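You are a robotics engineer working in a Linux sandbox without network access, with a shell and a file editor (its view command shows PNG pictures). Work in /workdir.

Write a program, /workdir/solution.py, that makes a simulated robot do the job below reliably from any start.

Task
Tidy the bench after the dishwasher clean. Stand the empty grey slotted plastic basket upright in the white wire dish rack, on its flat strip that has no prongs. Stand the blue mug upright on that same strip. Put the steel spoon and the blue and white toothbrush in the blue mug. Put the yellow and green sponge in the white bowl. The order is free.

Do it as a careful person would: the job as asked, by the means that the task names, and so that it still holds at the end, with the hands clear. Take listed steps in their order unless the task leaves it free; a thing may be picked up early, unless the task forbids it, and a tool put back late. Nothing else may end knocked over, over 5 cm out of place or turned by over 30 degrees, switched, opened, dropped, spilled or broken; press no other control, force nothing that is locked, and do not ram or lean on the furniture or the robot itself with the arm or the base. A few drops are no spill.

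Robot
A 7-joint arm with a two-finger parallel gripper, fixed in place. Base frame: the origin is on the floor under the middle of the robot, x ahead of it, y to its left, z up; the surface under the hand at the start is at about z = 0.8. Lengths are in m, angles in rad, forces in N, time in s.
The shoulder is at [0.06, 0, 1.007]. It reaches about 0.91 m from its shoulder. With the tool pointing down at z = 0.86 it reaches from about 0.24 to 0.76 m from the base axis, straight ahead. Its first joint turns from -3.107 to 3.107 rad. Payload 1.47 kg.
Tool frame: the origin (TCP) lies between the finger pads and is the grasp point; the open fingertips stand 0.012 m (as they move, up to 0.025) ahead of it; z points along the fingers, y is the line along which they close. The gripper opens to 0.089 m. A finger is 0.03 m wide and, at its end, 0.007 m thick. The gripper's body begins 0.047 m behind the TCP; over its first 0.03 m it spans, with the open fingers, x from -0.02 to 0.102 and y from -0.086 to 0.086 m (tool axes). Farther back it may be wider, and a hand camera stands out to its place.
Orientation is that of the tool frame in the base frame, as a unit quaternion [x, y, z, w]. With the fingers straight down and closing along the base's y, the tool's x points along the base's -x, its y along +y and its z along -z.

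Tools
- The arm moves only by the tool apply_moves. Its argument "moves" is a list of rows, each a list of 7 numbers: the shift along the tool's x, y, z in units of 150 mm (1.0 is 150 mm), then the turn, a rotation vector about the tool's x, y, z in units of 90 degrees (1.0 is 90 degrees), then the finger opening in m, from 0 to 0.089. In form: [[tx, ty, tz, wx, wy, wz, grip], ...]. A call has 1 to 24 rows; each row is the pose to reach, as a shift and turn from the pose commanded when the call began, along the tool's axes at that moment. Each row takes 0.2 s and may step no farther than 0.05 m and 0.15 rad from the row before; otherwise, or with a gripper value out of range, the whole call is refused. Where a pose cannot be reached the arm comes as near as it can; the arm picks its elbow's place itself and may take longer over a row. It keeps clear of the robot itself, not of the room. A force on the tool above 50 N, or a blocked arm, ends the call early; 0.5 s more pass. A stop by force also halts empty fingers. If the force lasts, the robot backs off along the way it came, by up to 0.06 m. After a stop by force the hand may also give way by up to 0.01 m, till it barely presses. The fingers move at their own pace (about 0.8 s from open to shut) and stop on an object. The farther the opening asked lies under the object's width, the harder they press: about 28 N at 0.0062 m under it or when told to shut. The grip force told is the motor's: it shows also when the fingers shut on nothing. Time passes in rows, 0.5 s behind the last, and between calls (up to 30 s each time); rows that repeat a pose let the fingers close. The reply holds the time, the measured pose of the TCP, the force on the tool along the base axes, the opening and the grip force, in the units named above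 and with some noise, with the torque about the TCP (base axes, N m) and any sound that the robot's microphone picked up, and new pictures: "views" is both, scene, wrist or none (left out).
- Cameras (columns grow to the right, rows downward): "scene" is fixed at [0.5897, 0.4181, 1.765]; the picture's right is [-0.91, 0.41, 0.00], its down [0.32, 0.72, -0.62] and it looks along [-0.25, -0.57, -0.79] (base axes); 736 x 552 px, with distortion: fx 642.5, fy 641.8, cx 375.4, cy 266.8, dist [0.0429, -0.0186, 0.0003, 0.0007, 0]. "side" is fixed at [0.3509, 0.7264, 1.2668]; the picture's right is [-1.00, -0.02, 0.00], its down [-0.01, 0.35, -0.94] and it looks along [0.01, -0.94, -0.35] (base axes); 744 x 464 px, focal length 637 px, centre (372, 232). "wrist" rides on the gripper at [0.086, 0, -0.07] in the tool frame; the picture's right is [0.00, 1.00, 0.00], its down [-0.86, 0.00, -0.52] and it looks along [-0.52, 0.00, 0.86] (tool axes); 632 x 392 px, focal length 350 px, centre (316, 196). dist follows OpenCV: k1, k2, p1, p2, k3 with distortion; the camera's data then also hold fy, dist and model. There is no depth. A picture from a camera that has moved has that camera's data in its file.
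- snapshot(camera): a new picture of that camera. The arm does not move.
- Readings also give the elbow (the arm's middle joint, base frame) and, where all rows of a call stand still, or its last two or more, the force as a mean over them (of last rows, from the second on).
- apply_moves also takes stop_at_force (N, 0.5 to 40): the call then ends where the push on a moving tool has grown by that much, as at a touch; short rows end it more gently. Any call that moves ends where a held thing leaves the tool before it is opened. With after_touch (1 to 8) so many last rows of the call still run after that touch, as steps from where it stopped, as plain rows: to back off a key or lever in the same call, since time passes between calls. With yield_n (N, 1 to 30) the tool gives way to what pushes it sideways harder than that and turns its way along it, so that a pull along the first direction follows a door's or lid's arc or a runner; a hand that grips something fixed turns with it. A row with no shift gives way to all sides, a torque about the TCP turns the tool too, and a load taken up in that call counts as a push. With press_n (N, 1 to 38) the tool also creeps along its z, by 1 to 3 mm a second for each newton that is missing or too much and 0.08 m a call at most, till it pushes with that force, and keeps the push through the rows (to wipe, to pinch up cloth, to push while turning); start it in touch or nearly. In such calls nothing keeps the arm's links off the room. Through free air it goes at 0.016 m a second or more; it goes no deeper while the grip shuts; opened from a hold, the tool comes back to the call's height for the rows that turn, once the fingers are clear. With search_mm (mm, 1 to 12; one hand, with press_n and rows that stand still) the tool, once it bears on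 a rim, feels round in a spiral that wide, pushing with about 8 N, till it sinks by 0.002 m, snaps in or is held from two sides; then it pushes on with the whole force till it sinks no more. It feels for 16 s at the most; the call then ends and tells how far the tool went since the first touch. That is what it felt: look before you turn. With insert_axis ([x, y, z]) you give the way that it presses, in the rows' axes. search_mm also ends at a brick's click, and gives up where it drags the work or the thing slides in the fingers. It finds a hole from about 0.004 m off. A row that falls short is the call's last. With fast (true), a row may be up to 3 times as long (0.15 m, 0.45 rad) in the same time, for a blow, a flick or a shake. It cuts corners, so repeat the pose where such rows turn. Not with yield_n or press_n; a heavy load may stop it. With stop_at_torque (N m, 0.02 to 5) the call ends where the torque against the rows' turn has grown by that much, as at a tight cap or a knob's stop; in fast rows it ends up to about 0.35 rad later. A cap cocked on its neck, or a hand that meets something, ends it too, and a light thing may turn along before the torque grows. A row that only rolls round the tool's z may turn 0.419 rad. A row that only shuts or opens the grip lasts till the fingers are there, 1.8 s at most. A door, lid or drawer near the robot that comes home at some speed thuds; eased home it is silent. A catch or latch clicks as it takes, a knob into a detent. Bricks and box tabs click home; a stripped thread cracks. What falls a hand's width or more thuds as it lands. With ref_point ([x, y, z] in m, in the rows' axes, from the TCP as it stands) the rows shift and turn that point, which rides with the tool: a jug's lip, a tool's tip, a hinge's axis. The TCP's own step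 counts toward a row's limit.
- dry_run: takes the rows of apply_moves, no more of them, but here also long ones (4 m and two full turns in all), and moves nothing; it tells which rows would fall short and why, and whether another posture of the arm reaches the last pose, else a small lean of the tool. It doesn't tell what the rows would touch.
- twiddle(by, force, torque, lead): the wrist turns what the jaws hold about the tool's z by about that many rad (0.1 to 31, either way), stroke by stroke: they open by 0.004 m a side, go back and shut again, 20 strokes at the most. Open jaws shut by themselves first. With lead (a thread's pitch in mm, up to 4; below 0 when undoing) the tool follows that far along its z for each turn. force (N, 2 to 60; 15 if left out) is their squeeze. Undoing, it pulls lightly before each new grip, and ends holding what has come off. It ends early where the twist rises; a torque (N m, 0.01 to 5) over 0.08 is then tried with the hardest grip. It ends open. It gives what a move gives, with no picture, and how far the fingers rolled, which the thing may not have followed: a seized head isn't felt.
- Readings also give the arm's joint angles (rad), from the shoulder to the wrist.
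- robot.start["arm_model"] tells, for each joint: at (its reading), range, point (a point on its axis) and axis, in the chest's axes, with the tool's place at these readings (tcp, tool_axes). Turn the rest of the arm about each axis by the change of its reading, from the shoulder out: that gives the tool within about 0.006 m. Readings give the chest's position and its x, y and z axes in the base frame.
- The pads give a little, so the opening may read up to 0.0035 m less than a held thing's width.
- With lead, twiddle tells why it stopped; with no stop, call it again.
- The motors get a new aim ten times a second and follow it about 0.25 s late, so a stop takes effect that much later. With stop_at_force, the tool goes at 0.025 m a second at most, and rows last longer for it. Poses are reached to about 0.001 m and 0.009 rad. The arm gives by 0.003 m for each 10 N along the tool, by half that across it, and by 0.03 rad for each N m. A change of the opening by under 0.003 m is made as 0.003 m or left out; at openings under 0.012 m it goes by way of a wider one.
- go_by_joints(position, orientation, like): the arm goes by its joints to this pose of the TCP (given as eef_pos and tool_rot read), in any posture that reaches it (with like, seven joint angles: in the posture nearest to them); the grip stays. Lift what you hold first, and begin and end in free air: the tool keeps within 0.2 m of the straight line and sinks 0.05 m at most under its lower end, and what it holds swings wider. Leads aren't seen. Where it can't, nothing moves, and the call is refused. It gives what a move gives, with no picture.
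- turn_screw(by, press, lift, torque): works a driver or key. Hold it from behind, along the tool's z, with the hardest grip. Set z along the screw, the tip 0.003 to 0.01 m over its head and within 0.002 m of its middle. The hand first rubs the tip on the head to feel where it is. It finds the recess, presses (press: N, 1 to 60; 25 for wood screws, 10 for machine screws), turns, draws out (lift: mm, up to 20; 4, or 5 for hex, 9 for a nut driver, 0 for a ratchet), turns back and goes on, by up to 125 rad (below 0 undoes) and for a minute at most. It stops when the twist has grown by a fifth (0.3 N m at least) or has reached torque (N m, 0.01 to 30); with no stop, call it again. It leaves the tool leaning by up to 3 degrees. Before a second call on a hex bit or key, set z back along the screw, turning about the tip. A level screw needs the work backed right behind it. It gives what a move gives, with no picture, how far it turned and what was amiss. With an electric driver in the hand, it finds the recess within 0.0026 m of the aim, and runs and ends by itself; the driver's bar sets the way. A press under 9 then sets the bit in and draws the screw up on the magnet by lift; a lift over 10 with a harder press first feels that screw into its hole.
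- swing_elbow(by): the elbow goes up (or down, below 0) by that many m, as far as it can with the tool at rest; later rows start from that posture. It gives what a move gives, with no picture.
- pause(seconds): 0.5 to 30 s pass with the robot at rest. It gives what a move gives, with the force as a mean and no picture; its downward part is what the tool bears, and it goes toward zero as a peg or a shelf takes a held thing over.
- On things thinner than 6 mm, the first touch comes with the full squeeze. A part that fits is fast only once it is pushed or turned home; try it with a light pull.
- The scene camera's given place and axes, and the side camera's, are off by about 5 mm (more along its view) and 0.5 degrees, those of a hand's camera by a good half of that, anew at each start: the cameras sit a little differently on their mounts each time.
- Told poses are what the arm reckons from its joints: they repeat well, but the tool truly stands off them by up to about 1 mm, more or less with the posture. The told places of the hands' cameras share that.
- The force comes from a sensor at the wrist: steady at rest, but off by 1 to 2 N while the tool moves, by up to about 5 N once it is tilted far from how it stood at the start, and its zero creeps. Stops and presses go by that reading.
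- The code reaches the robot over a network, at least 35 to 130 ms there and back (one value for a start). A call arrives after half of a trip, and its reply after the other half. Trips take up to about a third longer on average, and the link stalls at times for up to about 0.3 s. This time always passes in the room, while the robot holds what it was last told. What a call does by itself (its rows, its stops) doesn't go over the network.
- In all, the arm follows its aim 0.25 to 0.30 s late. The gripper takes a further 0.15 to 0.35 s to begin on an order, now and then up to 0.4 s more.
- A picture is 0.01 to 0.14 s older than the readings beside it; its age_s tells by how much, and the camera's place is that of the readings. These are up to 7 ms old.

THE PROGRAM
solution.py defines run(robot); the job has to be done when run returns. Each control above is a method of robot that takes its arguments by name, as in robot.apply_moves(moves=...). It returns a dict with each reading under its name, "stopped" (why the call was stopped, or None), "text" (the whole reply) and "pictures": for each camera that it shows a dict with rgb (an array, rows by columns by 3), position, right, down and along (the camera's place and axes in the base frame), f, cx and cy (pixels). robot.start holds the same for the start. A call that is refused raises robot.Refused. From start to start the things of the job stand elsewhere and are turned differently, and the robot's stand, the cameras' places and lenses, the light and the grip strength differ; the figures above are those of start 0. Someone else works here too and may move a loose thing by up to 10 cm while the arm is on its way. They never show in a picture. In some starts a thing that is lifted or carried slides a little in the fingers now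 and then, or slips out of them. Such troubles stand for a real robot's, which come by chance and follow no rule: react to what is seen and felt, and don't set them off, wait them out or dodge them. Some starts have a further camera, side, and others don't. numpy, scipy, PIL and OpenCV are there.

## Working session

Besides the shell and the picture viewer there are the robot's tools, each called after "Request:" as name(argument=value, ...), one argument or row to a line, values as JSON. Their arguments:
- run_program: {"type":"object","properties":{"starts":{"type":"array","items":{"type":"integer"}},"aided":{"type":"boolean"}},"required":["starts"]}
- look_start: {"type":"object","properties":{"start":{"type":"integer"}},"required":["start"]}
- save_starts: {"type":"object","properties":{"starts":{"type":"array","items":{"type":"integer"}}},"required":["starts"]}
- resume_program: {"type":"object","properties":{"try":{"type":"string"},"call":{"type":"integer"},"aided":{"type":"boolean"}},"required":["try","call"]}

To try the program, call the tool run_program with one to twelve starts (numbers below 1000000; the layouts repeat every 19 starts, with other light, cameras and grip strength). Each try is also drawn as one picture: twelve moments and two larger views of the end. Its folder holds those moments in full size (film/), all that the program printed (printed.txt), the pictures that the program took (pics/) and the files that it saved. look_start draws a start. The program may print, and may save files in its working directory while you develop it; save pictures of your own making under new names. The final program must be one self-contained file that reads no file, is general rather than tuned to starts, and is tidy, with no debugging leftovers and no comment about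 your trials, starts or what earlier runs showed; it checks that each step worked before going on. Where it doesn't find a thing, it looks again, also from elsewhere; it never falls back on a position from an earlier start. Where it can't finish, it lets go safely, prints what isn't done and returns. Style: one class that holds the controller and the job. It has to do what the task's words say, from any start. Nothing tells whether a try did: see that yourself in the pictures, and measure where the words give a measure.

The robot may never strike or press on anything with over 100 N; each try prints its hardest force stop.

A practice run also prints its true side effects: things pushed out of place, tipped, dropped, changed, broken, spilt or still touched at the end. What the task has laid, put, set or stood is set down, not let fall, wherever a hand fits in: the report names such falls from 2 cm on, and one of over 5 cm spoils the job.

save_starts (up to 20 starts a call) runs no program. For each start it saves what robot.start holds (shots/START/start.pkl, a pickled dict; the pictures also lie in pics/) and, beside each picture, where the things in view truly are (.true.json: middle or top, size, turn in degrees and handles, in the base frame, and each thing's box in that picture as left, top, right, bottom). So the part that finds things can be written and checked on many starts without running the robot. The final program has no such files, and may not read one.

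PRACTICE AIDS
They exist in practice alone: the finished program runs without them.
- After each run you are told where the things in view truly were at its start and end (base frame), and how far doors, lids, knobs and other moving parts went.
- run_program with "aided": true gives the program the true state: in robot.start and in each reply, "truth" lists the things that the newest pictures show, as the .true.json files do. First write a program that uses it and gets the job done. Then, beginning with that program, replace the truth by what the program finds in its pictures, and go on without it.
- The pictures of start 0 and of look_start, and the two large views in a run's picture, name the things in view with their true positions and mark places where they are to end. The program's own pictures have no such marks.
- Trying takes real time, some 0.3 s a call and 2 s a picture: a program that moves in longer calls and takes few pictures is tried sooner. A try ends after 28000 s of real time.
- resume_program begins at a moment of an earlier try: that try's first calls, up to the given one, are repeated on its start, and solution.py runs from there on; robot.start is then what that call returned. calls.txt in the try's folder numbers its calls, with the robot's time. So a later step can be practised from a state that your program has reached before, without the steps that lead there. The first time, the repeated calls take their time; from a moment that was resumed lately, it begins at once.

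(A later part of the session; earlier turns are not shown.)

```bash
cd /workdir && cat src/c_job.py
```

```text
class BenchTidier:
    """The arm's controller and the job."""

    def __init__(self, robot):
        self.robot = robot
        self.state = robot.start
        self.opening = WIDE
        self.holding = None     # the name of the thing in the fingers
        self.trail = []         # the poses passed since it was gripped
        self.known = {}         # the spot where each thing was last seen or put
        self.overview = classify(robot.start["pictures"]["scene"])
        self.bare = bare_bench(self.overview)   # where some picture has shown the bench's wood
        self.view = None        # the hand camera's latest view
        self.camera_error = 0   # how far that camera sits ahead of its told place
        self.slots = None       # where the basket and the mug go along the strip
        self.leans = {}         # the way each utensil leans in the mug
        self.delivered = set()  # the things that the hand has set down at their places
        self.failed = []        # grasp poses that met something or caught nothing

    # ---- The arm's kinematics

    def forward(self, joints):
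        """The tool's place and axes, and each joint's point and axis, at these joint angles."""
        model = self.robot.start["arm_model"]
        points, spins = np.array(model["point"]), np.array(model["axis"])
        turns = Rotation.from_rotvec(spins * (joints - model["at"])[:, None]).as_matrix()
        turn, shift = np.eye(3), np.array(self.robot.start["chest position"])
        for i, point in enumerate(points.copy()):
            points[i], spins[i] = turn @ point + shift, turn @ spins[i]
            shift = shift + turn @ (point - turns[i] @ point)
            turn = turn @ turns[i]
        return turn @ model["tcp"] + shift, turn @ np.transpose(model["tool_axes"]), points, spins

    def follow(self, joints, pose, free=(1, 1, 1, 1, 1, 1, 1)):
        """The joint angles that reach a nearby pose with the least motion, or None."""
        goal = axes(pose)
        for _ in range(8):
            place, turn, points, spins = self.forward(joints)
            error = np.r_[pose[:3] - place, Rotation.from_matrix(goal @ turn.T).as_rotvec()]
            if np.linalg.norm(error) < 0.002:
                return joints
            jacobian = np.vstack([np.cross(spins, place - points).T, spins.T]) * free
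            damped = jacobian @ jacobian.T + 1e-4 * np.eye(6)
            joints = joints + jacobian.T @ np.linalg.solve(damped, error)
        return None

    def posture(self, pose):
        """The joint angles with the elbow straight up at a pose, or None."""
        joints = np.array([azimuth(pose), 0, 0, 1.6, 0, 1.55, -twist_of(pose)])
        place, turn = self.forward(joints)[:2]
        for step in between(pose_from(place, Rotation.from_matrix(turn)), pose, 0.1, 0.3):
            joints = self.follow(joints, step, free=(1, 1, 0, 1, 1, 1, 1))
            if joints is None:
                return None
        return joints

    def reachable(self, route, strained):
        """Whether the arm can follow a route with its wrist bent and its elbow in front."""
        span, bend = (0.645, 0.15) if strained else (0.636, 0.3)
        if any(stretch(pose) > span or abs(twist_of(pose)) > MAX_TWIST for pose in route):
            return False
        joints = self.posture(route[0])
        for pose in along_route(route, 0.06, 0.2):
            joints = None if joints is None else self.follow(joints, pose)
            if joints is None or not (joints[1] > -0.75 and joints[3] < 3.13
                                      and bend < joints[5] < 2.6 and abs(joints[6]) < 3.11):
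                return False
        return True

    def feasible(self, plans, strained=False):
        """The routes of the plans that the arm can follow, cheapest first."""
        for _, route in sorted(plans, key=lambda plan: plan[0]):
            untried = not any(alike(route[1], grasp) for grasp in self.failed)
            if untried and self.reachable(route, strained):
                yield route

    def best(self, plans):
        """The cheapest route that the arm follows with ease, or failing that at its limits."""
        for route in itertools.chain(self.feasible(plans), self.feasible(plans, strained=True)):
            return route
        raise RuntimeError("no way within the arm's reach")

    # ---- Moving

    def here(self):
        return pose_from(self.state["eef_pos"], Rotation.from_quat(self.state["tool_rot"]))

    def send(self, poses, **options):
        """One call of apply_moves through the poses; returns why it stopped, if it did."""
        start = self.here()
        turn = axes(start)
        rows = [[*((pose[:3] - start[:3]) @ turn / 0.15),
                 *(Rotation.from_matrix(turn.T @ axes(pose)).as_rotvec() / (np.pi / 2)),
                 self.opening] for pose in poses]
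        self.state = self.robot.apply_moves(moves=np.array(rows).tolist(), **options)
        end, stopped = self.here(), self.state["stopped"]
        reached = np.argmin([np.linalg.norm(pose[:3] - end[:3]) for pose in poses])
        self.trail += poses[:reached + 1]
        if self.holding and (not self.gripped() or "left the tool" in (stopped or "")):
            name, self.holding = self.holding, None
            self.known[name] = np.r_[end[:2], self.support(name, end), self.known[name][3]]
            raise RuntimeError(f"the {name} slipped from the fingers")
        return stopped

    def move(self, *goals, step=0.03):
        """Goes through free air, by way of each of the goals."""
        poses = along_route([self.here(), *goals], step, min(0.14, 5 * step))
        for first in range(0, len(poses), 24):
            rows = poses[first:first + 24]
            stopped = self.send(rows)
            if stopped or np.linalg.norm(self.here()[:3] - rows[-1][:3]) > 0.012:
                raise RuntimeError(f"the arm stopped short ({stopped})")

    def feel(self, goal, step=0.005, force=5):
        """Goes slowly toward the goal; returns whether something was touched on the way."""
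        while True:
            poses = between(self.here(), goal, step, 0.03)
            if self.send(poses[:24], stop_at_force=force):
                return True
            if len(poses) <= 24:
                return False

    def fingers(self, opening):
        self.opening = opening
        self.send([self.here()] * 3)

    def gripped(self):
        return self.state["gripper_width"] > self.opening + 0.001

    def grip(self, name, opening, widths):
        """Shuts the fingers on a thing, which has to hold them within these widths apart."""
        self.fingers(opening)
        if not (self.gripped() and widths[0] < self.state["gripper_width"] < widths[1]):
            self.failed.append(self.here())
            raise RuntimeError(f"the fingers missed the {name}")
        self.holding, self.trail = name, [self.here()]
        self.delivered.discard(name)

    def release(self, opening):
        self.holding = None
        self.fingers(opening)

    def by_joints(self, pose, joints):
        self.state = self.robot.go_by_joints(
            position=pose[:3].tolist(), like=joints.tolist(),
            orientation=Rotation.from_matrix(axes(pose)).as_quat().tolist())

    def straighten(self):
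        """Brings the elbow back up where it has drifted aside."""
        pose = self.here()
        joints = self.posture(pose)
        if joints is not None and np.abs(joints - self.state["joint angles"]).max() > 0.3:
            self.by_joints(pose, joints)

    def travel(self, goal):
        """Takes the empty hand to a pose, over everything on the bench."""
        start = self.here()
        route = [eased(at_height(pose, max(pose[2], CLEAR))) for pose in (start, goal)]
        if abs(twist_of(start) - twist_of(goal)) > 1 or abs(start[4] - goal[4]) > 0.6:
            turn, distance, z, twist, _, _ = (to_polar(route[0]) + to_polar(route[1])) / 2
            route.insert(1, eased(from_polar([turn, np.clip(distance, 0.36, 0.55), z, twist, 0, 0])))
        self.move(*route, step=0.04)
        self.straighten()
        self.move(goal)

    # ---- Looking

    def picture(self, camera):
        """A new picture with its class maps."""
        view = classify(self.robot.snapshot(camera=camera)["pictures"][camera])
        if camera == "wrist":
            view["position"] = view["position"] + self.camera_error * np.array(view["along"])
        return view

    def look(self, camera="wrist"):
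        """A new view of the bench, without the fingers."""
        view = self.picture(camera)
        if camera == "wrist":
            view = self.view = masked(view, *finger_outlines(self.here(), self.state["gripper_width"]))
        self.bare = np.maximum(self.bare, bare_bench(view))
        return view

    def support(self, name, point):
        """The height of a thing's foot at a place: in the rack, in the bowl or on the bench."""
        if name == "bowl":
            return BENCH
        if "rack" in self.known and all(np.abs(relative(point, self.known["rack"])[:2]) < [0.19, 0.14]):
            return BENCH + RACK_FLOOR
        if "bowl" in self.known and apart(point, self.known["bowl"]) < 0.05:
            return BENCH + BOWL_FLOOR
        return BENCH

    def locate(self, name, view, centre, span):
        """The best match for a thing in a view, within span of the centre, as (score, spot)."""
        if name == "rack":      # its mesh matches only at the right range, which cameras tell poorly
            return best_of(entry for rise in (-0.008, 0, 0.008, 0.016)
                           for entry in search(name, view, np.r_[centre[:2], BENCH + rise], span))
        if name in UTENSILS and "rack" in self.known:
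            view = masked(view, placed(OUTLINES["rack"], self.known["rack"]))
        level = self.support(name, centre) if span < 0.2 else BENCH
        return best_of(refine(name, view, at_height(spot, self.support(name, spot)))
                       for _, spot in search(name, view, np.r_[centre[:2], level], span))

    def see(self, name, near, lenience=1.0):
        """Looks for a thing near a place with the hand's camera; returns its spot or None."""
        score, spot = self.locate(name, self.look(), near, 0.13)
        return spot if score * lenience > SURE[name] else None

    def view_of(self, spot, height=1.1):
        """A pose from which the hand's camera looks down on a spot."""
        far = radius(spot)
        distance = np.clip(far - 0.04, 0.33, 0.66)
        pitch = np.radians(31) + np.arctan2(far - distance - 0.04, height + 0.1 - spot[2])
        pitch = min(pitch, np.interp(distance, [0.33, 0.45], np.radians([8, 45])))
        return from_polar([azimuth(spot), distance, height, 0, pitch, 0])

    def guesses(self, name):
        """Places worth a close look: the last spot, then what other viewpoints suggest."""
        if name in self.known:
            yield self.known[name]
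        for camera in ("scene", "side"):
            if camera in self.robot.start["pictures"]:
                score, spot = self.locate(name, self.look(camera), WORKSPACE, 0.7)
                if score > 0.9 * SURE[name] and radius(spot) < 0.9:
                    yield spot
        for distance, turn in itertools.product((0.55, 0.3), np.radians([-20, 15, -55, 50])):
            centre = at_height(SHOULDER + distance * heading(turn), BENCH)
            self.travel(self.view_of(centre, height=1.16))
            score, spot = self.locate(name, self.look(), centre, 0.3)
            if score > 0.9 * SURE[name]:
                yield spot

    def find(self, name):
        """Finds a thing and leaves the hand's camera looking down on it."""
        for spot in self.guesses(name):
            for _ in range(3):
                self.travel(self.view_of(spot))
                guess, spot = spot, self.see(name, spot)
                if spot is None:
                    break
                if apart(spot, guess) < 0.04:
                    self.known[name] = spot
                    return spot
        self.known.pop(name, None)
        raise LookupError(f"the {name} is nowhere to be seen")

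    def find_rack(self):
        """Finds the rack, and from its known size how far off the hand's camera sits."""
        rack, along = self.find("rack"), np.array(self.view["along"])
        wire = np.r_[WIRE_PITCH * heading(rack[3]), 0]
        _, rack = best_of(refine("rack", self.view, rack + k * wire) for k in range(-2, 3))
        error = (BENCH - rack[2]) / along[2]
        self.known["rack"] = rack + np.r_[error * along, 0]
        self.camera_error += error

    def survey(self):
        """Notes what the fixed camera shows clearly, as first guesses and as things to avoid."""
        for name in ("rack", "bowl", "basket", "mug", "sponge", "toothbrush"):
            score, spot = self.locate(name, self.overview, WORKSPACE, 0.7)
            if score > SURE[name]:
                self.known[name] = spot

    # ---- Keeping clear

    def obstacles(self, *but):
        """Points on the outlines of all things of the job but these."""
        points = [placed(OUTLINES[name], spot) for name, spot in self.known.items() if name not in but]
        if "mug" in self.known:
            points += [placed(OUTLINES["leaning utensil"], [*self.known["mug"][:3], yaw])
                       for yaw in self.leans.values()]
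        return np.vstack(points)

    def skyline(self, name, start, goal):
        """The height of the tallest thing that a carried one has to pass over."""
        way = np.array(between(np.r_[start[:3], 0, 0, 0], np.r_[goal[:3], 0, 0, 0], 0.03, np.pi))
        others = self.obstacles(name)
        return others[cdist(others[:, :2], way[:, :2]).min(axis=1) < 0.06, 2].max(initial=start[2])

    def covered(self, points):
        """For each point, 1 if no picture has shown bare bench under it."""
        cells = np.round((points - GRID[0, 0])[:, :2] / GRID_STEP).astype(int)
        return 1 - self.bare[tuple(np.clip(cells, 0, len(GRID) - 1).T)]

    def overhang(self, pose):
        """A cost for a pose that may bring the hand's camera down on something unknown."""
        camera = beside(line((0.06, 0, -0.06), (0.11, 0, -0.06), step=0.01), [0, 0.025, 0])
        points = carried(camera, pose)[None]
        taken = [sample(view, points)[0, :, COOL] for view in (self.view, self.overview)]
        return 3 * np.minimum(*taken).mean()

    def clutter(self, point):
        """A cost for a place that is not in the middle of bare bench."""
        zone = np.vstack([ring(r, 0, 16) for r in (0.05, 0.1, 0.15)]) + [*point[:2], BENCH]
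        nearest = np.linalg.norm(self.obstacles(*UTENSILS)[:, :2] - point[:2], axis=1).min()
        return 4 * self.covered(zone).mean() + 15 * max(0.2 - nearest, 0)

    def hazard(self, name, route, margin):
        """A cost for taking a utensil along a route near other things or low over unknown ones."""
        others = self.obstacles(*UTENSILS)
        shaft = line((-UTENSILS[name], 0, TIP), (2 * HALF_UTENSIL - UTENSILS[name], 0, TIP), step=0.02)
< truncated lines 301-427 >
...             np.radians([-30, 0, 20, 40])):
            goal = np.r_[self.on_strip(along), rack[3] + inward - np.sign(along) * handle]
            rim = (MUG_RADIUS - 0.004) * heading(pinch) + [0, 0, MUG_HEIGHT - 0.018]
            grasp, down = (np.r_[placed(rim, mug), mug[3] + pinch + side * np.pi / 2, pitch, 0]
                           for mug in (spot, goal))
            route = [eased(raised(grasp, 0.12)), grasp, raised(grasp, 0.03),
                     eased(at_height(grasp, high)), eased(at_height(down, high)),
                     raised(down, 0.05), down]
            cost = (pitch + 0.2 * abs(twist_of(grasp) - twist_of(down)) + 0.1 * abs(twist_of(grasp))
                    + 0.5 * abs(handle - np.radians(30)) + 0.3 * abs(np.sin(pinch))
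                    + 20 * max(stretch(down) - 0.61, 0)
                    + crowding(grasp, 0.04, others) + crowding(down, 0.03, others))
            plans.append((cost, route))
        return self.best(plans)

    def stand_mug(self):
        grasp, *carry, inside, down = self.approach("mug", self.plan_mug, 0.04)
        self.grip("mug", 0, (0.002, 0.016))
        self.move(*carry)
        if self.feel(inside):
            raise RuntimeError("the mug met something above the rack's floor")
        self.set_down(down, 0.03)
        self.delivered.add("mug")
        yaw = self.known["mug"][3] + down[3] - grasp[3]
        self.known["mug"] = np.r_[self.on_strip(self.slots["mug"]), yaw]
        self.withdraw(0.07, 0.0)

    # ---- The sponge

    def plan_sponge(self, spot):
        """The route that takes the sponge across its width and lays it in the bowl."""
        bowl = self.known["bowl"]
        inside = bowl[:3] - 0.008 * heading(azimuth(bowl)) + [0, 0, BOWL_FLOOR + SPONGE_HEIGHT]
        others = self.obstacles("sponge")
        high = self.skyline("sponge", spot, bowl) + 0.09
        plans = []
        for turn, pitch, twist in itertools.product(
                (0, np.pi), np.radians([0, 15, 30]), np.radians([0, -20, 20])):
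            grasp = eased(np.r_[spot[:3] + [0, 0, 0.03], spot[3] + turn, pitch, 0])
            down = eased(np.r_[inside, azimuth(bowl) + twist, grasp[4], 0])
            route = [eased(raised(grasp, 0.12)), grasp, eased(at_height(grasp, high)),
                     eased(at_height(down, high)), down]
            cost = (pitch + abs(twist) + 1.5 * abs(down[4] - grasp[4]) + abs(grasp[5])
                    + 0.1 * abs(twist_of(grasp)) + crowding(grasp, WIDE, others) + self.overhang(grasp))
            plans.append((cost, route))
        return self.best(plans)

    def put_sponge(self):
        _, *carry, down = self.approach("sponge", self.plan_sponge, WIDE)
        self.grip("sponge", 0.042, (0.035, 0.07))
        self.move(*carry, step=0.02)
        self.check_unmoved("bowl")
        self.feel(down)
        self.release(0.084)     # wide, so that no finger rubs on the foam as it withdraws
        self.delivered.add("sponge")
        self.known["sponge"] = self.known["bowl"] + [0, 0, BOWL_FLOOR, 0]
        self.withdraw(0.04, 0.06)

    # ---- The spoon and the toothbrush: pinched from above, then raised upright by the hand's pitch

    def utensil_picks(self, spot, ways):
        """Plans for pinching a lying utensil in any of the (along, turn, pitch, roll) ways."""
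        others = self.obstacles(*UTENSILS)
        for along, turn, pitch, roll in ways:
            polar = to_polar(np.r_[placed([along, 0, 0], spot), spot[3] + turn, pitch, roll])
            polar[3] = np.clip(polar[3], 0.01 - MAX_TWIST, MAX_TWIST - 0.01)
            grasp = raised(backed(from_polar(polar), PINCH), 0.006 + 0.02 * abs(roll) + 0.015 * pitch)
            if min(clearance(backed(grasp, by), 0.032, others) for by in (0, 0.04)) > 0.003:
                cost = (8 * abs(roll) + 2 * pitch + 5 * abs(along - 0.025)
                        + crowding(grasp, 0.032, others, 0.015))
                yield cost, [eased(backed(grasp, 0.12)), grasp, eased(backed(grasp, 0.02))]

    def upright_pick(self, name, spot):
        """The pick after which a utensil can be stood in the mug, or None if it is hemmed in."""
        ways = [(HALF_UTENSIL - UTENSILS[name], np.pi, 0, roll) for roll in np.radians([0, -4, 4])]
        return next(self.feasible(self.utensil_picks(spot, ways)), None)

    def plan_shift(self, name, spot):
        """A way to pinch a hemmed-in utensil anywhere along it and lay it on free bench."""
        ways = itertools.product((0, -0.03, 0.025, -0.07), (0, np.pi), np.radians([0, 20, 40]),
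                                 np.radians(np.arange(-36, 37, 12)))
        others = self.obstacles(*UTENSILS)
        shaft = placed(OUTLINES[name], spot)
        for hover, grasp, _ in itertools.islice(self.feasible(self.utensil_picks(spot, ways)), 4):
            lifted = raised(grasp, 0.008)
            plans = []
            for distance, yaw in itertools.product((0.07, 0.12, 0.17), np.radians(range(0, 360, 30))):
                way = distance * heading(yaw)
                gap = min(min(cdist(shaft + k * way, others).min(),
                              clearance(shifted(grasp, k * way), 0.02, others))
                          for k in (0.25, 0.5, 0.75, 1))
                cost = self.clutter(spot[:3] + way) + 4 * distance + 300 * max(0.02 - gap, 0)
                plans.append((cost, [hover, grasp, lifted, shifted(lifted, way)]))
            for route in self.feasible(plans):
                if self.upright_pick(name, spot + np.r_[route[3][:3] - lifted[:3], 0]) is not None:
                    return route
        raise RuntimeError(f"the {name} lies where the fingers cannot get at it")

    def utensil_insertions(self, name, pick):
        """Plans for lowering an upright utensil into the mug and leaning it on the rim."""
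        mug, end = self.known["mug"], lower_end(UTENSILS[name])
        others = self.obstacles(*UTENSILS)
        entry = 0.012 if self.leans else 0.003      # a second utensil goes in behind the first
        for twist, pitch in itertools.product(np.radians(range(-100, 101, 10)), np.radians([72, 66])):
            yaw = azimuth(mug) + twist
            stages = ((0.003, MUG_HEIGHT + 0.04, UPRIGHT), (entry, MUG_HEIGHT - 0.02, UPRIGHT),
                      (0.02, MUG_FLOOR, pitch))
            route = [holding_at(mug[:3] - back * heading(yaw) + [0, 0, z], end, yaw, tilt)
                     for back, z, tilt in stages]
            cost = abs(abs(twist) - np.radians(50)) + 0.2 * abs(twist - twist_of(pick[-1])) - pitch
            yield cost + crowding(route[-1], 0.035, others, 0.02), route

    def utensil_raisings(self, name, pick, over):
        """Plans for raising a utensil upright low over bare bench, since a level one may drop."""
        lifted = pick[-1]
        for swing, distance in itertools.product(np.radians(range(-40, 41, 10)), (0.44, 0.5, 0.56)):
            upright = from_polar([azimuth(lifted) + swing, distance, BENCH + UTENSILS[name] + 0.07,
                                  twist_of(over), UPRIGHT, 0])
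            risk = self.clutter(upright[:3] + 0.04 * heading(upright[3])) + 2 * apart(lifted, upright)
            a, b = to_polar(lifted), to_polar(upright)
            for turned, tilted, rise in ((0.5, 0.5, 0), (0.75, 0.3, 0), (1, 0, 0), (0.1, 0, 0.1)):
                share = [0.6, 0.6, 0.2 + 0.6 * tilted, turned, tilted, 1]
                middle = raised(from_polar(a + (b - a) * share), rise)
                hazard = self.hazard(name, [lifted, middle, upright], 0.02)
                yield risk + hazard - tilted + 5 * rise, [*pick, middle, upright]

    def utensil_crossings(self, name, upright, over):
        """Plans for taking an upright utensil to just over the mug, no higher than it has to go."""
        a, b = to_polar(upright), to_polar(over)
        for rise, share in itertools.product((0, 0.08), (0, 0.3, 0.6)):
            middle = at_height(from_polar(a + (b - a) * share), over[2] + rise)
            route = [upright, middle, raised(over, rise), over]
            yield self.hazard(name, route, 0.03) + 10 * rise - share, route

    def plan_utensil(self, name, spot):
        pick = self.upright_pick(name, spot)
        if pick is None:
            raise RuntimeError(f"the {name} is hemmed in")
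        for over, *inside in itertools.islice(self.feasible(self.utensil_insertions(name, pick)), 4):
            raisings = self.feasible(self.utensil_raisings(name, pick, over))
            for *raising, upright in itertools.islice(raisings, 6):
                for crossing in self.feasible(self.utensil_crossings(name, upright, over)):
                    return raising + crossing + inside
        raise RuntimeError(f"no way to take the {name} to the mug")

    def touch_bench(self, grasp):
        """Feels for the bench with the fingertips, so that they reach as low as they can."""
        self.feel(raised(grasp, -0.008), step=0.0015, force=3)

    def pinch_utensil(self, name, plan):
        """Takes a utensil off the bench by its plan; returns the rest of the route."""
        grasp, *rest = self.approach(name, lambda spot: plan(name, spot), 0.032, short=0.006)
        self.touch_bench(grasp)
        if abs(grasp[5]) > 0.1:
            self.fingers(0.018)
            self.touch_bench(grasp)
        self.grip(name, 0, (0.001, 0.017))
        return rest

    def shift_utensil(self, name):
        """Moves a hemmed-in utensil, just off the bench, to where it can be picked."""
        lifted, moved = self.pinch_utensil(name, self.plan_shift)
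        pose = self.here()
        self.move(raised(pose, 0.008))
        self.feel(shifted(raised(pose, 0.008), moved[:3] - lifted[:3]))
        self.set_down(at_height(self.here(), pose[2]), 0.032, beyond=0.002)
        self.known[name] = self.known[name] + np.r_[self.here()[:2] - pose[:2], 0, 0]
        self.withdraw(0.02, 0.07)

    def seat(self, name):
        """How far the held utensil has slid and swung in the fingers."""
        if name == "toothbrush":
            return toothbrush_seat(self.picture("wrist"), self.here())
        # A spoon that has rolled onto its edge hangs with its bowl a little ahead of the fingers.
        return 0.0, 0.06 if self.state["gripper_width"] < 0.006 else 0.0

    def lower_utensil(self, name, over, inside, down):
        """Feels a utensil down to the mug's floor, going round what stops it early, and lets it go."""
        self.move(over)
        if self.feel(inside, force=4):
            raise RuntimeError(f"the {name} met the mug's rim")
        touched = self.feel(down, force=4)
        for aside in (0.012, -0.012):
            if self.here()[2] > down[2] + 0.022:
                goal = shifted(down, aside * axes(down)[:, 1])
                self.feel(at_height(goal, self.here()[2] + 0.012), force=4)
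                touched = self.feel(goal, force=4)
        if not touched:
            self.feel(raised(self.here(), -0.015), step=0.002, force=4)
        self.release(0.035)
        self.leans[name] = down[3]
        self.known.pop(name, None)
        self.withdraw(0.02, 0.07)
        self.move(np.r_[self.here()[:2], CLEAR, down[3], np.radians(30), 0])

    def put_utensil(self, name):
        if self.upright_pick(name, self.find(name)) is None:
            self.shift_utensil(name)
            self.find(name)
        route = self.pinch_utensil(name, self.plan_utensil)
        self.move(*route[:-3])
        seat = self.seat(name)
        self.lower_utensil(name, *(reseated(pose, UTENSILS[name], *seat) for pose in route[-3:]))

    # ---- The checks, and the job as a whole

    def stands_on_strip(self, name):
        self.find_rack()
        if self.slots is None:
            self.choose_slots()
        spot = self.find(name)
        along, across, _ = relative(spot, self.known["rack"])
        aligned = name == "mug" or abs(turn_between(name, spot, self.known["rack"])) < 0.25
        other = "basket" if name == "mug" else "mug"
        leaves_room = other in self.delivered or abs(along - self.slots[other]) > 0.155
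        on_strip = abs(across + STRIP) < 0.035 and abs(along) < 0.18
        return name in self.delivered and on_strip and aligned and leaves_room

    def lies_in_bowl(self, name):
        bowl = self.find("bowl")
        return apart(self.find(name), bowl) < 0.04 and name in self.delivered

    def stands_in_mug(self, name):
        """Seen from above, the spoon breaks up the mug's even floor and the toothbrush shows blue."""
        mug = self.find("mug")
        if name not in self.leans:
            return False
        floor = np.vstack([ring(r, MUG_HEIGHT - 0.01) for r in np.arange(0.003, 0.022, 0.003)])
        if name == "spoon":
            light = sample(self.view, placed(floor, mug)[None])[0, :, LIGHT]
            return np.ptp(np.percentile(light, [10, 90])) > 0.58
        mouth = np.vstack([floor, ring(0.025, MUG_HEIGHT), ring(0.029, MUG_HEIGHT)])
        return sample(self.view, placed(mouth, mug)[None])[0, :, BLUE].mean() > 0.04

    def ensure(self, name, check, step):
        """Does a step until its check holds; returns what stood in the way, or None."""
        trouble = None
        for attempt in range(ATTEMPTS + 1):
            try:
                if check(name):
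                    return None
                trouble = trouble or "it did not end up there"
                if attempt < ATTEMPTS:
                    step()
            except LookupError as error:
                return str(error)
            except (RuntimeError, self.robot.Refused) as error:
                trouble = str(error)
                self.recover()
        return trouble

    def tidy(self):
        """Does the job, and then goes over it again, since a later step may upset an earlier one."""
        jobs = [
            ("basket", "on the rack's strip", self.stands_on_strip, self.stand_basket),
            ("mug", "on the rack's strip", self.stands_on_strip, self.stand_mug),
            ("sponge", "in the bowl", self.lies_in_bowl, self.put_sponge),
            ("spoon", "in the mug", self.stands_in_mug, lambda: self.put_utensil("spoon")),
            ("toothbrush", "in the mug", self.stands_in_mug, lambda: self.put_utensil("toothbrush")),
        ]
        self.survey()
        ready = from_polar([azimuth(self.here()), 0.45, 1.2, 0, np.radians(31), 0])
        with contextlib.suppress(self.robot.Refused):
            self.by_joints(ready, self.posture(ready))
        for _ in range(2):
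            self.failed = []
            troubles = [self.ensure(name, check, step) for name, _, check, step in jobs]
        with contextlib.suppress(RuntimeError, self.robot.Refused):
            self.travel(from_polar([0, 0.42, 1.2, 0, 0.3, 0]))
        for (name, place, _, _), trouble in zip(jobs, troubles):
            if trouble:
                print(f"Not done: the {name} {place} ({trouble}).")


def run(robot):
    BenchTidier(robot).tidy()
```

```bash
cd /workdir && sed -n 298,430p src/c_job.py
```

```text
        """A cost for taking a utensil along a route near other things or low over unknown ones."""
        others = self.obstacles(*UTENSILS)
        shaft = line((-UTENSILS[name], 0, TIP), (2 * HALF_UTENSIL - UTENSILS[name], 0, TIP), step=0.02)
        path = along_route(route, 0.04, 0.4)
        swept = np.vstack([carried(shaft, pose) for pose in path])
        gap = min(cdist(swept, others).min(), *(clearance(pose, 0.01, others) for pose in path))
        return 200 * max(margin - gap, 0) + 0.1 * self.covered(swept[swept[:, 2] < BENCH + 0.1]).sum()

    # ---- Picking and placing

    def still_at(self, name, spot, lenience):
        """Looks again from nearer by; returns the better spot, or None if the thing seems moved."""
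        seen = self.see(name, spot, lenience)
        if seen is None or apart(seen, spot) > 0.02:
            return None
        turn = 0 if name == "mug" else turn_between(name, spot, seen)
        return np.r_[seen[:3], spot[3] + turn] if abs(turn) < 0.25 else None

    def approach(self, name, plan, opening, short=0.0):
        """Brings the open fingers round a thing, to so far short of the grasp; returns the route on."""
        steady = False
        for _ in range(4):
            spot = self.known[name]
            hover, grasp, *rest = plan(spot)
            self.opening = WIDE
            self.travel(hover)
            seen = self.still_at(name, spot, lenience=1.15)
            if seen is not None:
                yaw = grasp[3] + seen[3] - spot[3]
                grasp = np.r_[placed(relative(grasp, spot), seen), yaw, grasp[4:]]
            if steady or seen is not None:
                self.opening = opening
                self.reach_in(name, grasp, backed(grasp, 0.05))
                if steady or self.still_at(name, seen, lenience=1.7) is not None:
                    self.reach_in(name, grasp, raised(grasp, short))
                    return [grasp, *rest]
                self.move(hover)
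            self.opening = WIDE
            steady = apart(self.find(name), spot) < 0.008
        raise RuntimeError(f"the {name} does not stay where it was seen")

    def reach_in(self, name, grasp, pose):
        if self.feel(pose):
            self.failed.append(grasp)
            raise RuntimeError(f"the hand met something on its way to the {name}")

    def check_unmoved(self, name):
        """Stops the step if the thing that the hand is heading for shows clearly at another place."""
        seen = self.see(name, self.known[name], lenience=0.85)
        if seen is not None and apart(seen, self.known[name]) > 0.02:
            self.known[name] = seen
            raise RuntimeError(f"the {name} has been moved")

    def set_down(self, pose, opening, beyond=0.012):
        """Lowers the held thing until it stands, expected at this pose, and lets it go."""
        if not self.feel(raised(pose, 0.008)):
            self.feel(raised(pose, -beyond), step=0.002)
        self.release(opening)

    def withdraw(self, up, back):
        """Draws the fingers off a thing that they have let go, and opens them."""
        self.move(eased(raised(backed(self.here(), back), up)), step=0.015)
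        self.fingers(WIDE)

    def recover(self):
        """Takes a held thing back the way it came, sets it down, and brings the hand clear."""
        regardless = contextlib.suppress(RuntimeError, self.robot.Refused)
        if self.holding:
            origin, *way = self.trail
            with regardless:
                self.move(*[pose for pose in way[::-1] if pose[2] > origin[2] + 0.028])
            if self.holding:
                with regardless:
                    self.feel(at_height(self.here(), origin[2] - 0.003), step=0.003)
        with regardless:
            loose = min(WIDE, self.state["gripper_width"] + 0.025)
            self.release(WIDE if self.holding == "sponge" else loose)
            self.withdraw(0.06, 0.04)

    # ---- The basket and the mug

    def on_strip(self, along):
        return placed([along, -STRIP, RACK_FLOOR], self.known["rack"])

    def choose_slots(self):
        """Shares the strip out: the mug at the end that is easier to reach, the basket beside it."""
        first, second = (abs(radius(self.on_strip(along)) - 0.58) for along in (-0.14, 0.14))
        mug, basket = (-0.142, 0.04) if first < second else (0.118, -0.062)
        self.slots = {"mug": mug, "basket": basket}

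    def plan_basket(self, spot):
        """The route that takes the basket by its handle."""
        along = self.slots["basket"]
        handle = [0, 0, BASKET_HANDLE - 0.003]
        others = self.obstacles("basket")
        # It enters the rack over the near half of the strip, unless it stands in it already.
        entry = self.on_strip(along if self.support("basket", spot) > BENCH else -0.6 * along)
        high = self.skyline("basket", spot, entry) + BASKET_HANDLE + 0.035
        plans = []
        for pitch, grasp_turn, set_turn in itertools.product(
                np.radians([0, 15, 25, 30, 35, 40, 45]), (0, np.pi), (0, np.pi)):
            grasp = np.r_[spot[:3] + handle, spot[3] + grasp_turn, pitch, 0]
            down = np.r_[self.on_strip(along) + handle, self.known["rack"][3] + set_turn, pitch, 0]
            over = np.r_[entry[:2], high, down[3:]]
            route = [eased(raised(grasp, 0.12)), grasp, raised(grasp, 0.03),
                     eased(at_height(grasp, high)), eased(over), raised(down, 0.04), down]
            cost = (pitch + 0.3 * abs(twist_of(grasp) - twist_of(down))
                    + 20 * max(stretch(down) - 0.61, 0) + crowding(grasp, 0.06, others))
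            plans.append((cost, route))
        return self.best(plans)

    def stand_basket(self):
        _, *carry, down = self.approach("basket", self.plan_basket, 0.06)
        self.grip("basket", 0, (0.004, 0.02))
        self.move(*carry)
        self.set_down(down, 0.05)
        self.delivered.add("basket")
        self.known["basket"] = np.r_[self.on_strip(self.slots["basket"]), down[3]]
        self.withdraw(0.03, 0.07)

    def plan_mug(self, spot):
        """The route that takes the mug by its wall and stands it with the handle out of the way."""
        rack, along = self.known["rack"], self.slots["mug"]
        others = self.obstacles("mug")
        inward = 0 if along < 0 else np.pi
        high = self.skyline("mug", spot, self.on_strip(along)) + MUG_HEIGHT + 0.03
        plans = []
        for pitch, pinch, side, handle in itertools.product(
                np.radians([0, 12, 24]), np.radians(np.arange(45, 316, 15)), (1, -1),
                np.radians([-30, 0, 20, 40])):
            goal = np.r_[self.on_strip(along), rack[3] + inward - np.sign(along) * handle]
            rim = (MUG_RADIUS - 0.004) * heading(pinch) + [0, 0, MUG_HEIGHT - 0.018]
            grasp, down = (np.r_[placed(rim, mug), mug[3] + pinch + side * np.pi / 2, pitch, 0]
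```

```bash
cd /workdir && cat src/b_vision.py
```

```text
# ---- Finding things: a picture becomes a view, which holds maps of colour classes. Each thing is
# ---- a template of points in space that should (weight over 0) or should not show a class.

COOL, PALE, GREY, DARK, BLUE, FOAM, LIGHT, SEEN = range(8)
DOUBT = 0.3                     # what every class counts at a point that the view does not show
GRID_STEP = 0.01
GRID = WORKSPACE + GRID_STEP * np.dstack([*np.mgrid[-80:81, -80:81], np.zeros((161, 161))])


def ramp(values, low, high):
    return np.clip((values - low) / (high - low), 0, 1)


def project(picture, points):
    """The pixel positions of base-frame points; those behind the camera land far outside."""
    camera = np.array([picture["right"], picture["down"], picture["along"]])
    local = (points - picture["position"]) @ camera.T
    flat = np.clip(local[..., :2] / np.maximum(local[..., 2:], 1e-4), -1.3, 1.3)
    if "dist" in picture:
        square = (flat ** 2).sum(axis=-1, keepdims=True)
        flat = flat * (1 + picture["dist"][0] * square + picture["dist"][1] * square ** 2)
    focal = [picture["f"], picture.get("fy", picture["f"])]
    return (flat * focal + [picture["cx"] - 0.5, picture["cy"] - 0.5]).astype(np.float32)


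def classify(picture):
    """The picture with its class maps, judged against the colour of the bench's wood."""
    logs = np.log(cv2.GaussianBlur(picture["rgb"].astype(np.float32), (0, 0), 0.7) + 4)
    red, green, blue = logs.transpose(2, 0, 1)
    warmth, greenness, light = red - blue, green - (red + blue) / 2, logs.mean(axis=2)
    wood = (warmth > 0.22) & (warmth < 0.7) & (abs(greenness - 0.03) < 0.1) & (light > 4.2)
    for values, usual in ((warmth, 0.36), (greenness, 0.03), (light, 4.9)):
        values -= np.median(values[wood]) if wood.mean() > 0.03 else usual
    cool = ramp(-warmth, 0.08, 0.25)
    bluish = ramp(-warmth, 0.45, 0.75)
    foam = ramp(greenness, 0.07, 0.18) * ramp(warmth, -1.0, -0.8) * ramp(green - red, -0.45, -0.3)
    plain = cool * (1 - bluish) * (1 - foam)
    pale = plain * ramp(light, -0.9, 0.1)
    grey = plain * ramp(light, -1.7, -1.3) * ramp(-light, -0.2, 0.1)
    maps = np.dstack([cool, pale, grey, ramp(-light, 0.4, 0.8),
                      bluish * ramp(-greenness, -0.25, -0.15), foam, light, np.ones_like(cool)])
    return dict(picture, maps=maps.astype(np.float32))


def masked(view, *hidden):
    """The view without what lies behind the outline of each set of points."""
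    maps = view["maps"].copy()
    for points in hidden:
        seen = np.ones(maps.shape[:2], np.uint8)
        cv2.fillConvexPoly(seen, cv2.convexHull(project(view, points).astype(np.int32)), 0)
        maps[seen == 0] = 0
    return dict(view, maps=maps)


def finger_outlines(pose, opening):
    """The corners of each finger, for masking it out of the hand camera's picture."""
    half, tip = opening / 2, fingertip(opening) + 0.002
    profile = [(half - 0.002, tip), (half + 0.011, tip), (half - 0.002, -0.045), (half + 0.026, -0.045)]
    return [carried([(x, side * y, z) for x in (-0.017, 0.017) for y, z in profile], pose)
            for side in (1, -1)]


def sample(view, points, blur=0.0):
    """The class maps at a 2-D array of points."""
    maps = view["maps"]
    if blur:
        distance = np.linalg.norm(np.median(points, axis=(0, 1)) - view["position"])
        maps = cv2.GaussianBlur(maps, (0, 0), blur * view["f"] / distance)
    shown = cv2.remap(maps, project(view, points), None, cv2.INTER_LINEAR)
    return shown + DOUBT * (1 - shown[..., SEEN:])


def bare_bench(view):
    """For each point of the grid, how surely the view shows the bench's wood there."""
    other = sample(view, GRID)[..., [COOL, DARK, FOAM]].sum(axis=-1)
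    return 1 - cv2.dilate(np.minimum(other, 1), np.ones((3, 3)))


def template(*parts):
    """Joins parts (class, weight, points) into arrays; a part's points share its weight."""
    kinds = [np.full(len(points), kind) for kind, _, points in parts]
    weights = [np.full(len(points), weight / len(points)) for _, weight, points in parts]
    return np.concatenate(kinds), np.concatenate(weights), np.vstack([part[2] for part in parts])


def ridge(kind, weight, points, across):
    """The parts for a thin line of a class that has none of that class to either side."""
    return (kind, weight, points), (kind, -weight, beside(points, across))


def rack_template():
    def wires(ends):
        return np.vstack([line(a, b, step=0.025) for a, b in ends])

    frames = [(0.205, 0.156, 0.121), (0.203, 0.153, 0.075), (0.2, 0.15, 0.022)]
    lengthwise = [(side * y, z) for _, y, z in frames for side in (1, -1)]
    lengthwise += [(y, 0.019) for y in (0.099, -0.003, -0.087)]
    floor = wires(((x, -0.14, 0.023), (x, 0.14, 0.023)) for x in CROSS_WIRES)
    hoops = wires(((x, 0.02, HOOP_HEIGHT), (x, 0.075, HOOP_HEIGHT)) for x in HOOPS)
    rails = wires(((-0.18, y, z), (0.18, y, z)) for y, z in lengthwise)
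    ends = wires(((side * x, -0.13, z), (side * x, 0.13, z)) for x, _, z in frames for side in (1, -1))
    return template(*ridge(PALE, 0.4, floor, (0.008, 0, 0)), *ridge(PALE, 0.25, hoops, (0.008, 0, 0)),
                    *ridge(PALE, 0.6, rails, (0, 0.008, 0)), *ridge(PALE, 0.45, ends, (0.008, 0, 0)))


def basket_template():
    handle = line((-0.1, 0, 0.13), (-0.05, 0, BASKET_HANDLE), (0.05, 0, BASKET_HANDLE), (0.1, 0, 0.13))
    walls = np.vstack([line((x, y, BASKET_RIM), (x, 2.5 * y, BASKET_RIM), step=0.005)
                       for x in (-0.097, -0.033, 0.033, 0.097) for y in (-0.015, 0.015)])
    return template((GREY, 0.35, rectangle(0.07, 0.02, 0.0, 0.012)),
                    (COOL, 0.35, rectangle(0.095, 0.041, BASKET_RIM)),
                    (COOL, -0.35, rectangle(0.106, 0.052, BASKET_RIM)),
                    (COOL, -0.2, rectangle(0.115, 0.065, 0.0, 0.012)),
                    (GREY, 0.15, handle), *ridge(PALE, 0.35, handle, (0, 0.011, 0)),
                    *ridge(PALE, 0.35, walls, (0.007, 0, 0)))


def mug_template():
    handle = line((0.048, 0, 0.076), (0.062, 0, 0.074), (0.071, 0, 0.06), (0.07, 0, 0.045), step=0.005)
    lip, outside = ring(0.0363, MUG_HEIGHT), ring(0.047, MUG_HEIGHT)
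    inside = ring(0.018, MUG_HEIGHT, 18)
    return template((BLUE, 0.8, ring(0.0395, MUG_HEIGHT - 0.001)), (BLUE, -0.8, ring(0.031, MUG_HEIGHT)),
                    (COOL, 0.35, lip), (PALE, 0.3, lip), (DARK, -0.3, lip),
                    (COOL, -0.3, outside), (PALE, -0.15, outside),
                    (PALE, -0.25, inside), (DARK, 0.15, inside),
                    *ridge(BLUE, 0.2, handle, (0, 0.014, 0)))


def spoon_template():
    handle = line((-0.088, 0, 0.003), (0.025, 0, 0.012), step=0.005)
    scoop = ring(1, 0, 24) * [0.026, 0.014, 0] + [0.062, 0, 0.01]
    around = ring(1, 0, 24) * [0.038, 0.026, 0] + [0.062, 0, 0.01]
    return template(*ridge(COOL, 0.55, handle, (0, 0.011, 0)), (BLUE, -1, np.vstack([handle, scoop])),
                    (COOL, 0.45, scoop), (COOL, -0.4, around),
                    (COOL, -0.05, line((-0.107, 0, 0.003), (-0.099, 0, 0.003))))


def toothbrush_template():
    band = line((0.004, 0, 0.008), (0.066, 0, 0.008), step=0.004)
    neck = line((-0.088, 0, 0.008), (-0.008, 0, 0.008), step=0.005)
    tail = line((0.076, 0, 0.008), (0.086, 0, 0.008), step=0.004)
    return template(*ridge(BLUE, 0.55, band, (0, 0.012, 0)), *ridge(PALE, 0.45, neck, (0, 0.01, 0)),
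                    (BLUE, -0.4, neck), (BLUE, -0.1, tail), (PALE, 0.05, tail))


def bowl_template():
    return template((PALE, 0.7, ring(0.07, BOWL_HEIGHT)), (PALE, 0.3, ring(0.06, BOWL_HEIGHT)),
                    (PALE, -0.7, ring(0.081, BOWL_HEIGHT)), (PALE, -0.3, ring(0.095, BOWL_HEIGHT)))


def sponge_template():
    outlines = ((0.7, 0.04, 0.026), (0.3, 0.025, 0.012), (-0.6, 0.052, 0.037), (-0.5, 0.065, 0.05))
    return template(*((FOAM, weight, rectangle(x, y, 0.02)) for weight, x, y in outlines))


TEMPLATES = {"rack": rack_template(), "basket": basket_template(), "mug": mug_template(),
             "spoon": spoon_template(), "toothbrush": toothbrush_template(),
             "bowl": bowl_template(), "sponge": sponge_template()}
SURE = {"rack": 0.65, "basket": 0.66, "mug": 0.62, "spoon": 0.66, "toothbrush": 0.72,
        "bowl": 0.52, "sponge": 0.5}                    # the score at which a match is believed
SYMMETRY = {"basket": 2, "sponge": 2, "bowl": 360}      # how often a thing looks the same in a turn


def match(name, view, spots):
    """How well the view shows the thing at each of the spots: near 1 is best, 0 is not at all."""
    kinds, weights, points = TEMPLATES[name]
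    shown = sample(view, np.array([placed(points, spot) for spot in spots]))
    return shown[:, np.arange(len(kinds)), kinds] @ weights


def turn_between(name, a, b):
    """The smallest turn that makes a thing at spot a look as it does at spot b."""
    fold = SYMMETRY.get(name, 1)
    return wrap(fold * (b[3] - a[3])) / fold


def best_of(matches):
    return max(matches, key=lambda entry: entry[0])


def refine(name, view, spot):
    """The best match near a spot, as (score, spot). For the rack the height is fitted too."""
    reach = np.abs(TEMPLATES[name][2][:, :2]).max()
    rises = (0, -1.5, 1.5) if name == "rack" else (0,)
    moves = np.array(list(itertools.product((0, -1, 1), (0, -1, 1), rises, (0, -1 / reach, 1 / reach))))
    for size in (0.004, 0.004, 0.003, 0.002, 0.002, 0.001, 0.001, 0.0005):
        spots = spot + size * moves
        score, spot = best_of(zip(match(name, view, spots), spots))
    return score, spot


def search(name, view, centre, span):
    """The few best matches within span of the centre and at its height, each as (score, spot)."""
    kinds, weights, points = TEMPLATES[name]
    cell = 0.004 if span < 0.5 else 0.005
    reach = np.linalg.norm(points[:, :2], axis=1).max()
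    inner, rim = int(span / cell), int(reach / cell) + 1
    ticks = cell * np.arange(-inner - rim, inner + rim + 1)
    grid = centre + np.dstack([*np.meshgrid(ticks, ticks, indexing="ij"), np.zeros((len(ticks),) * 2)])
    levels = np.round(points[:, 2], 2)
    planes = {z: sample(view, grid + [0, 0, z], blur=cell / 2).transpose(2, 0, 1).copy()
              for z in set(levels)}
    size = 2 * inner + 1
    found = []
    for yaw in np.arange(0, 2 * np.pi / SYMMETRY.get(name, 1), 2 * cell / reach):
        offsets = np.round(placed(points, [0, 0, 0, yaw])[:, :2] / cell).astype(int) + rim
        scores = np.zeros((size, size), np.float32)
        for (i, j), z, kind, weight in zip(offsets, levels, kinds, weights):
            cv2.scaleAdd(planes[z][kind, i:i + size, j:j + size], weight, scores, scores)
        for _ in range(2):
            _, score, _, (j, i) = cv2.minMaxLoc(scores)
            found.append((score, np.r_[grid[i + rim, j + rim], yaw]))
            cv2.circle(scores, (j, i), 5, -1, -1)
    distinct = []
    for _, spot in sorted(found, key=lambda entry: -entry[0]):
        if all(apart(spot, other) > span / 8 or abs(turn_between(name, spot, other)) > 0.4
               for other in distinct):
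            distinct.append(spot)
    return [refine(name, view, spot) for spot in distinct[:6]]


def toothbrush_seat(view, pose):
    """How far the held toothbrush has slid and swung, from its blue band between the fingers."""
    middle = int(view["cx"])
    rows = np.arange(int(1.4 * view["cy"]), len(view["maps"]))
    blue = (view["maps"][rows, middle - 20:middle + 20, BLUE] > 0.5).sum(axis=1) >= 8
    band = UTENSILS["toothbrush"] - HALF_UTENSIL + np.array([0, 0.07])
    fits = []
    for slide, swing in itertools.product(np.arange(-0.01, 0.04, 0.002), np.arange(0.05, 0.8, 0.02)):
        ends = carried([lower_end(length + slide, swing) for length in band], pose)
        top, bottom = np.sort(project(view, ends)[:, 1])
        wrong = (blue != ((rows > top) & (rows < bottom))).sum()
        fits.append((wrong + 100 * abs(slide) + 10 * swing, slide, swing))
    return min(fits)[1:]
```

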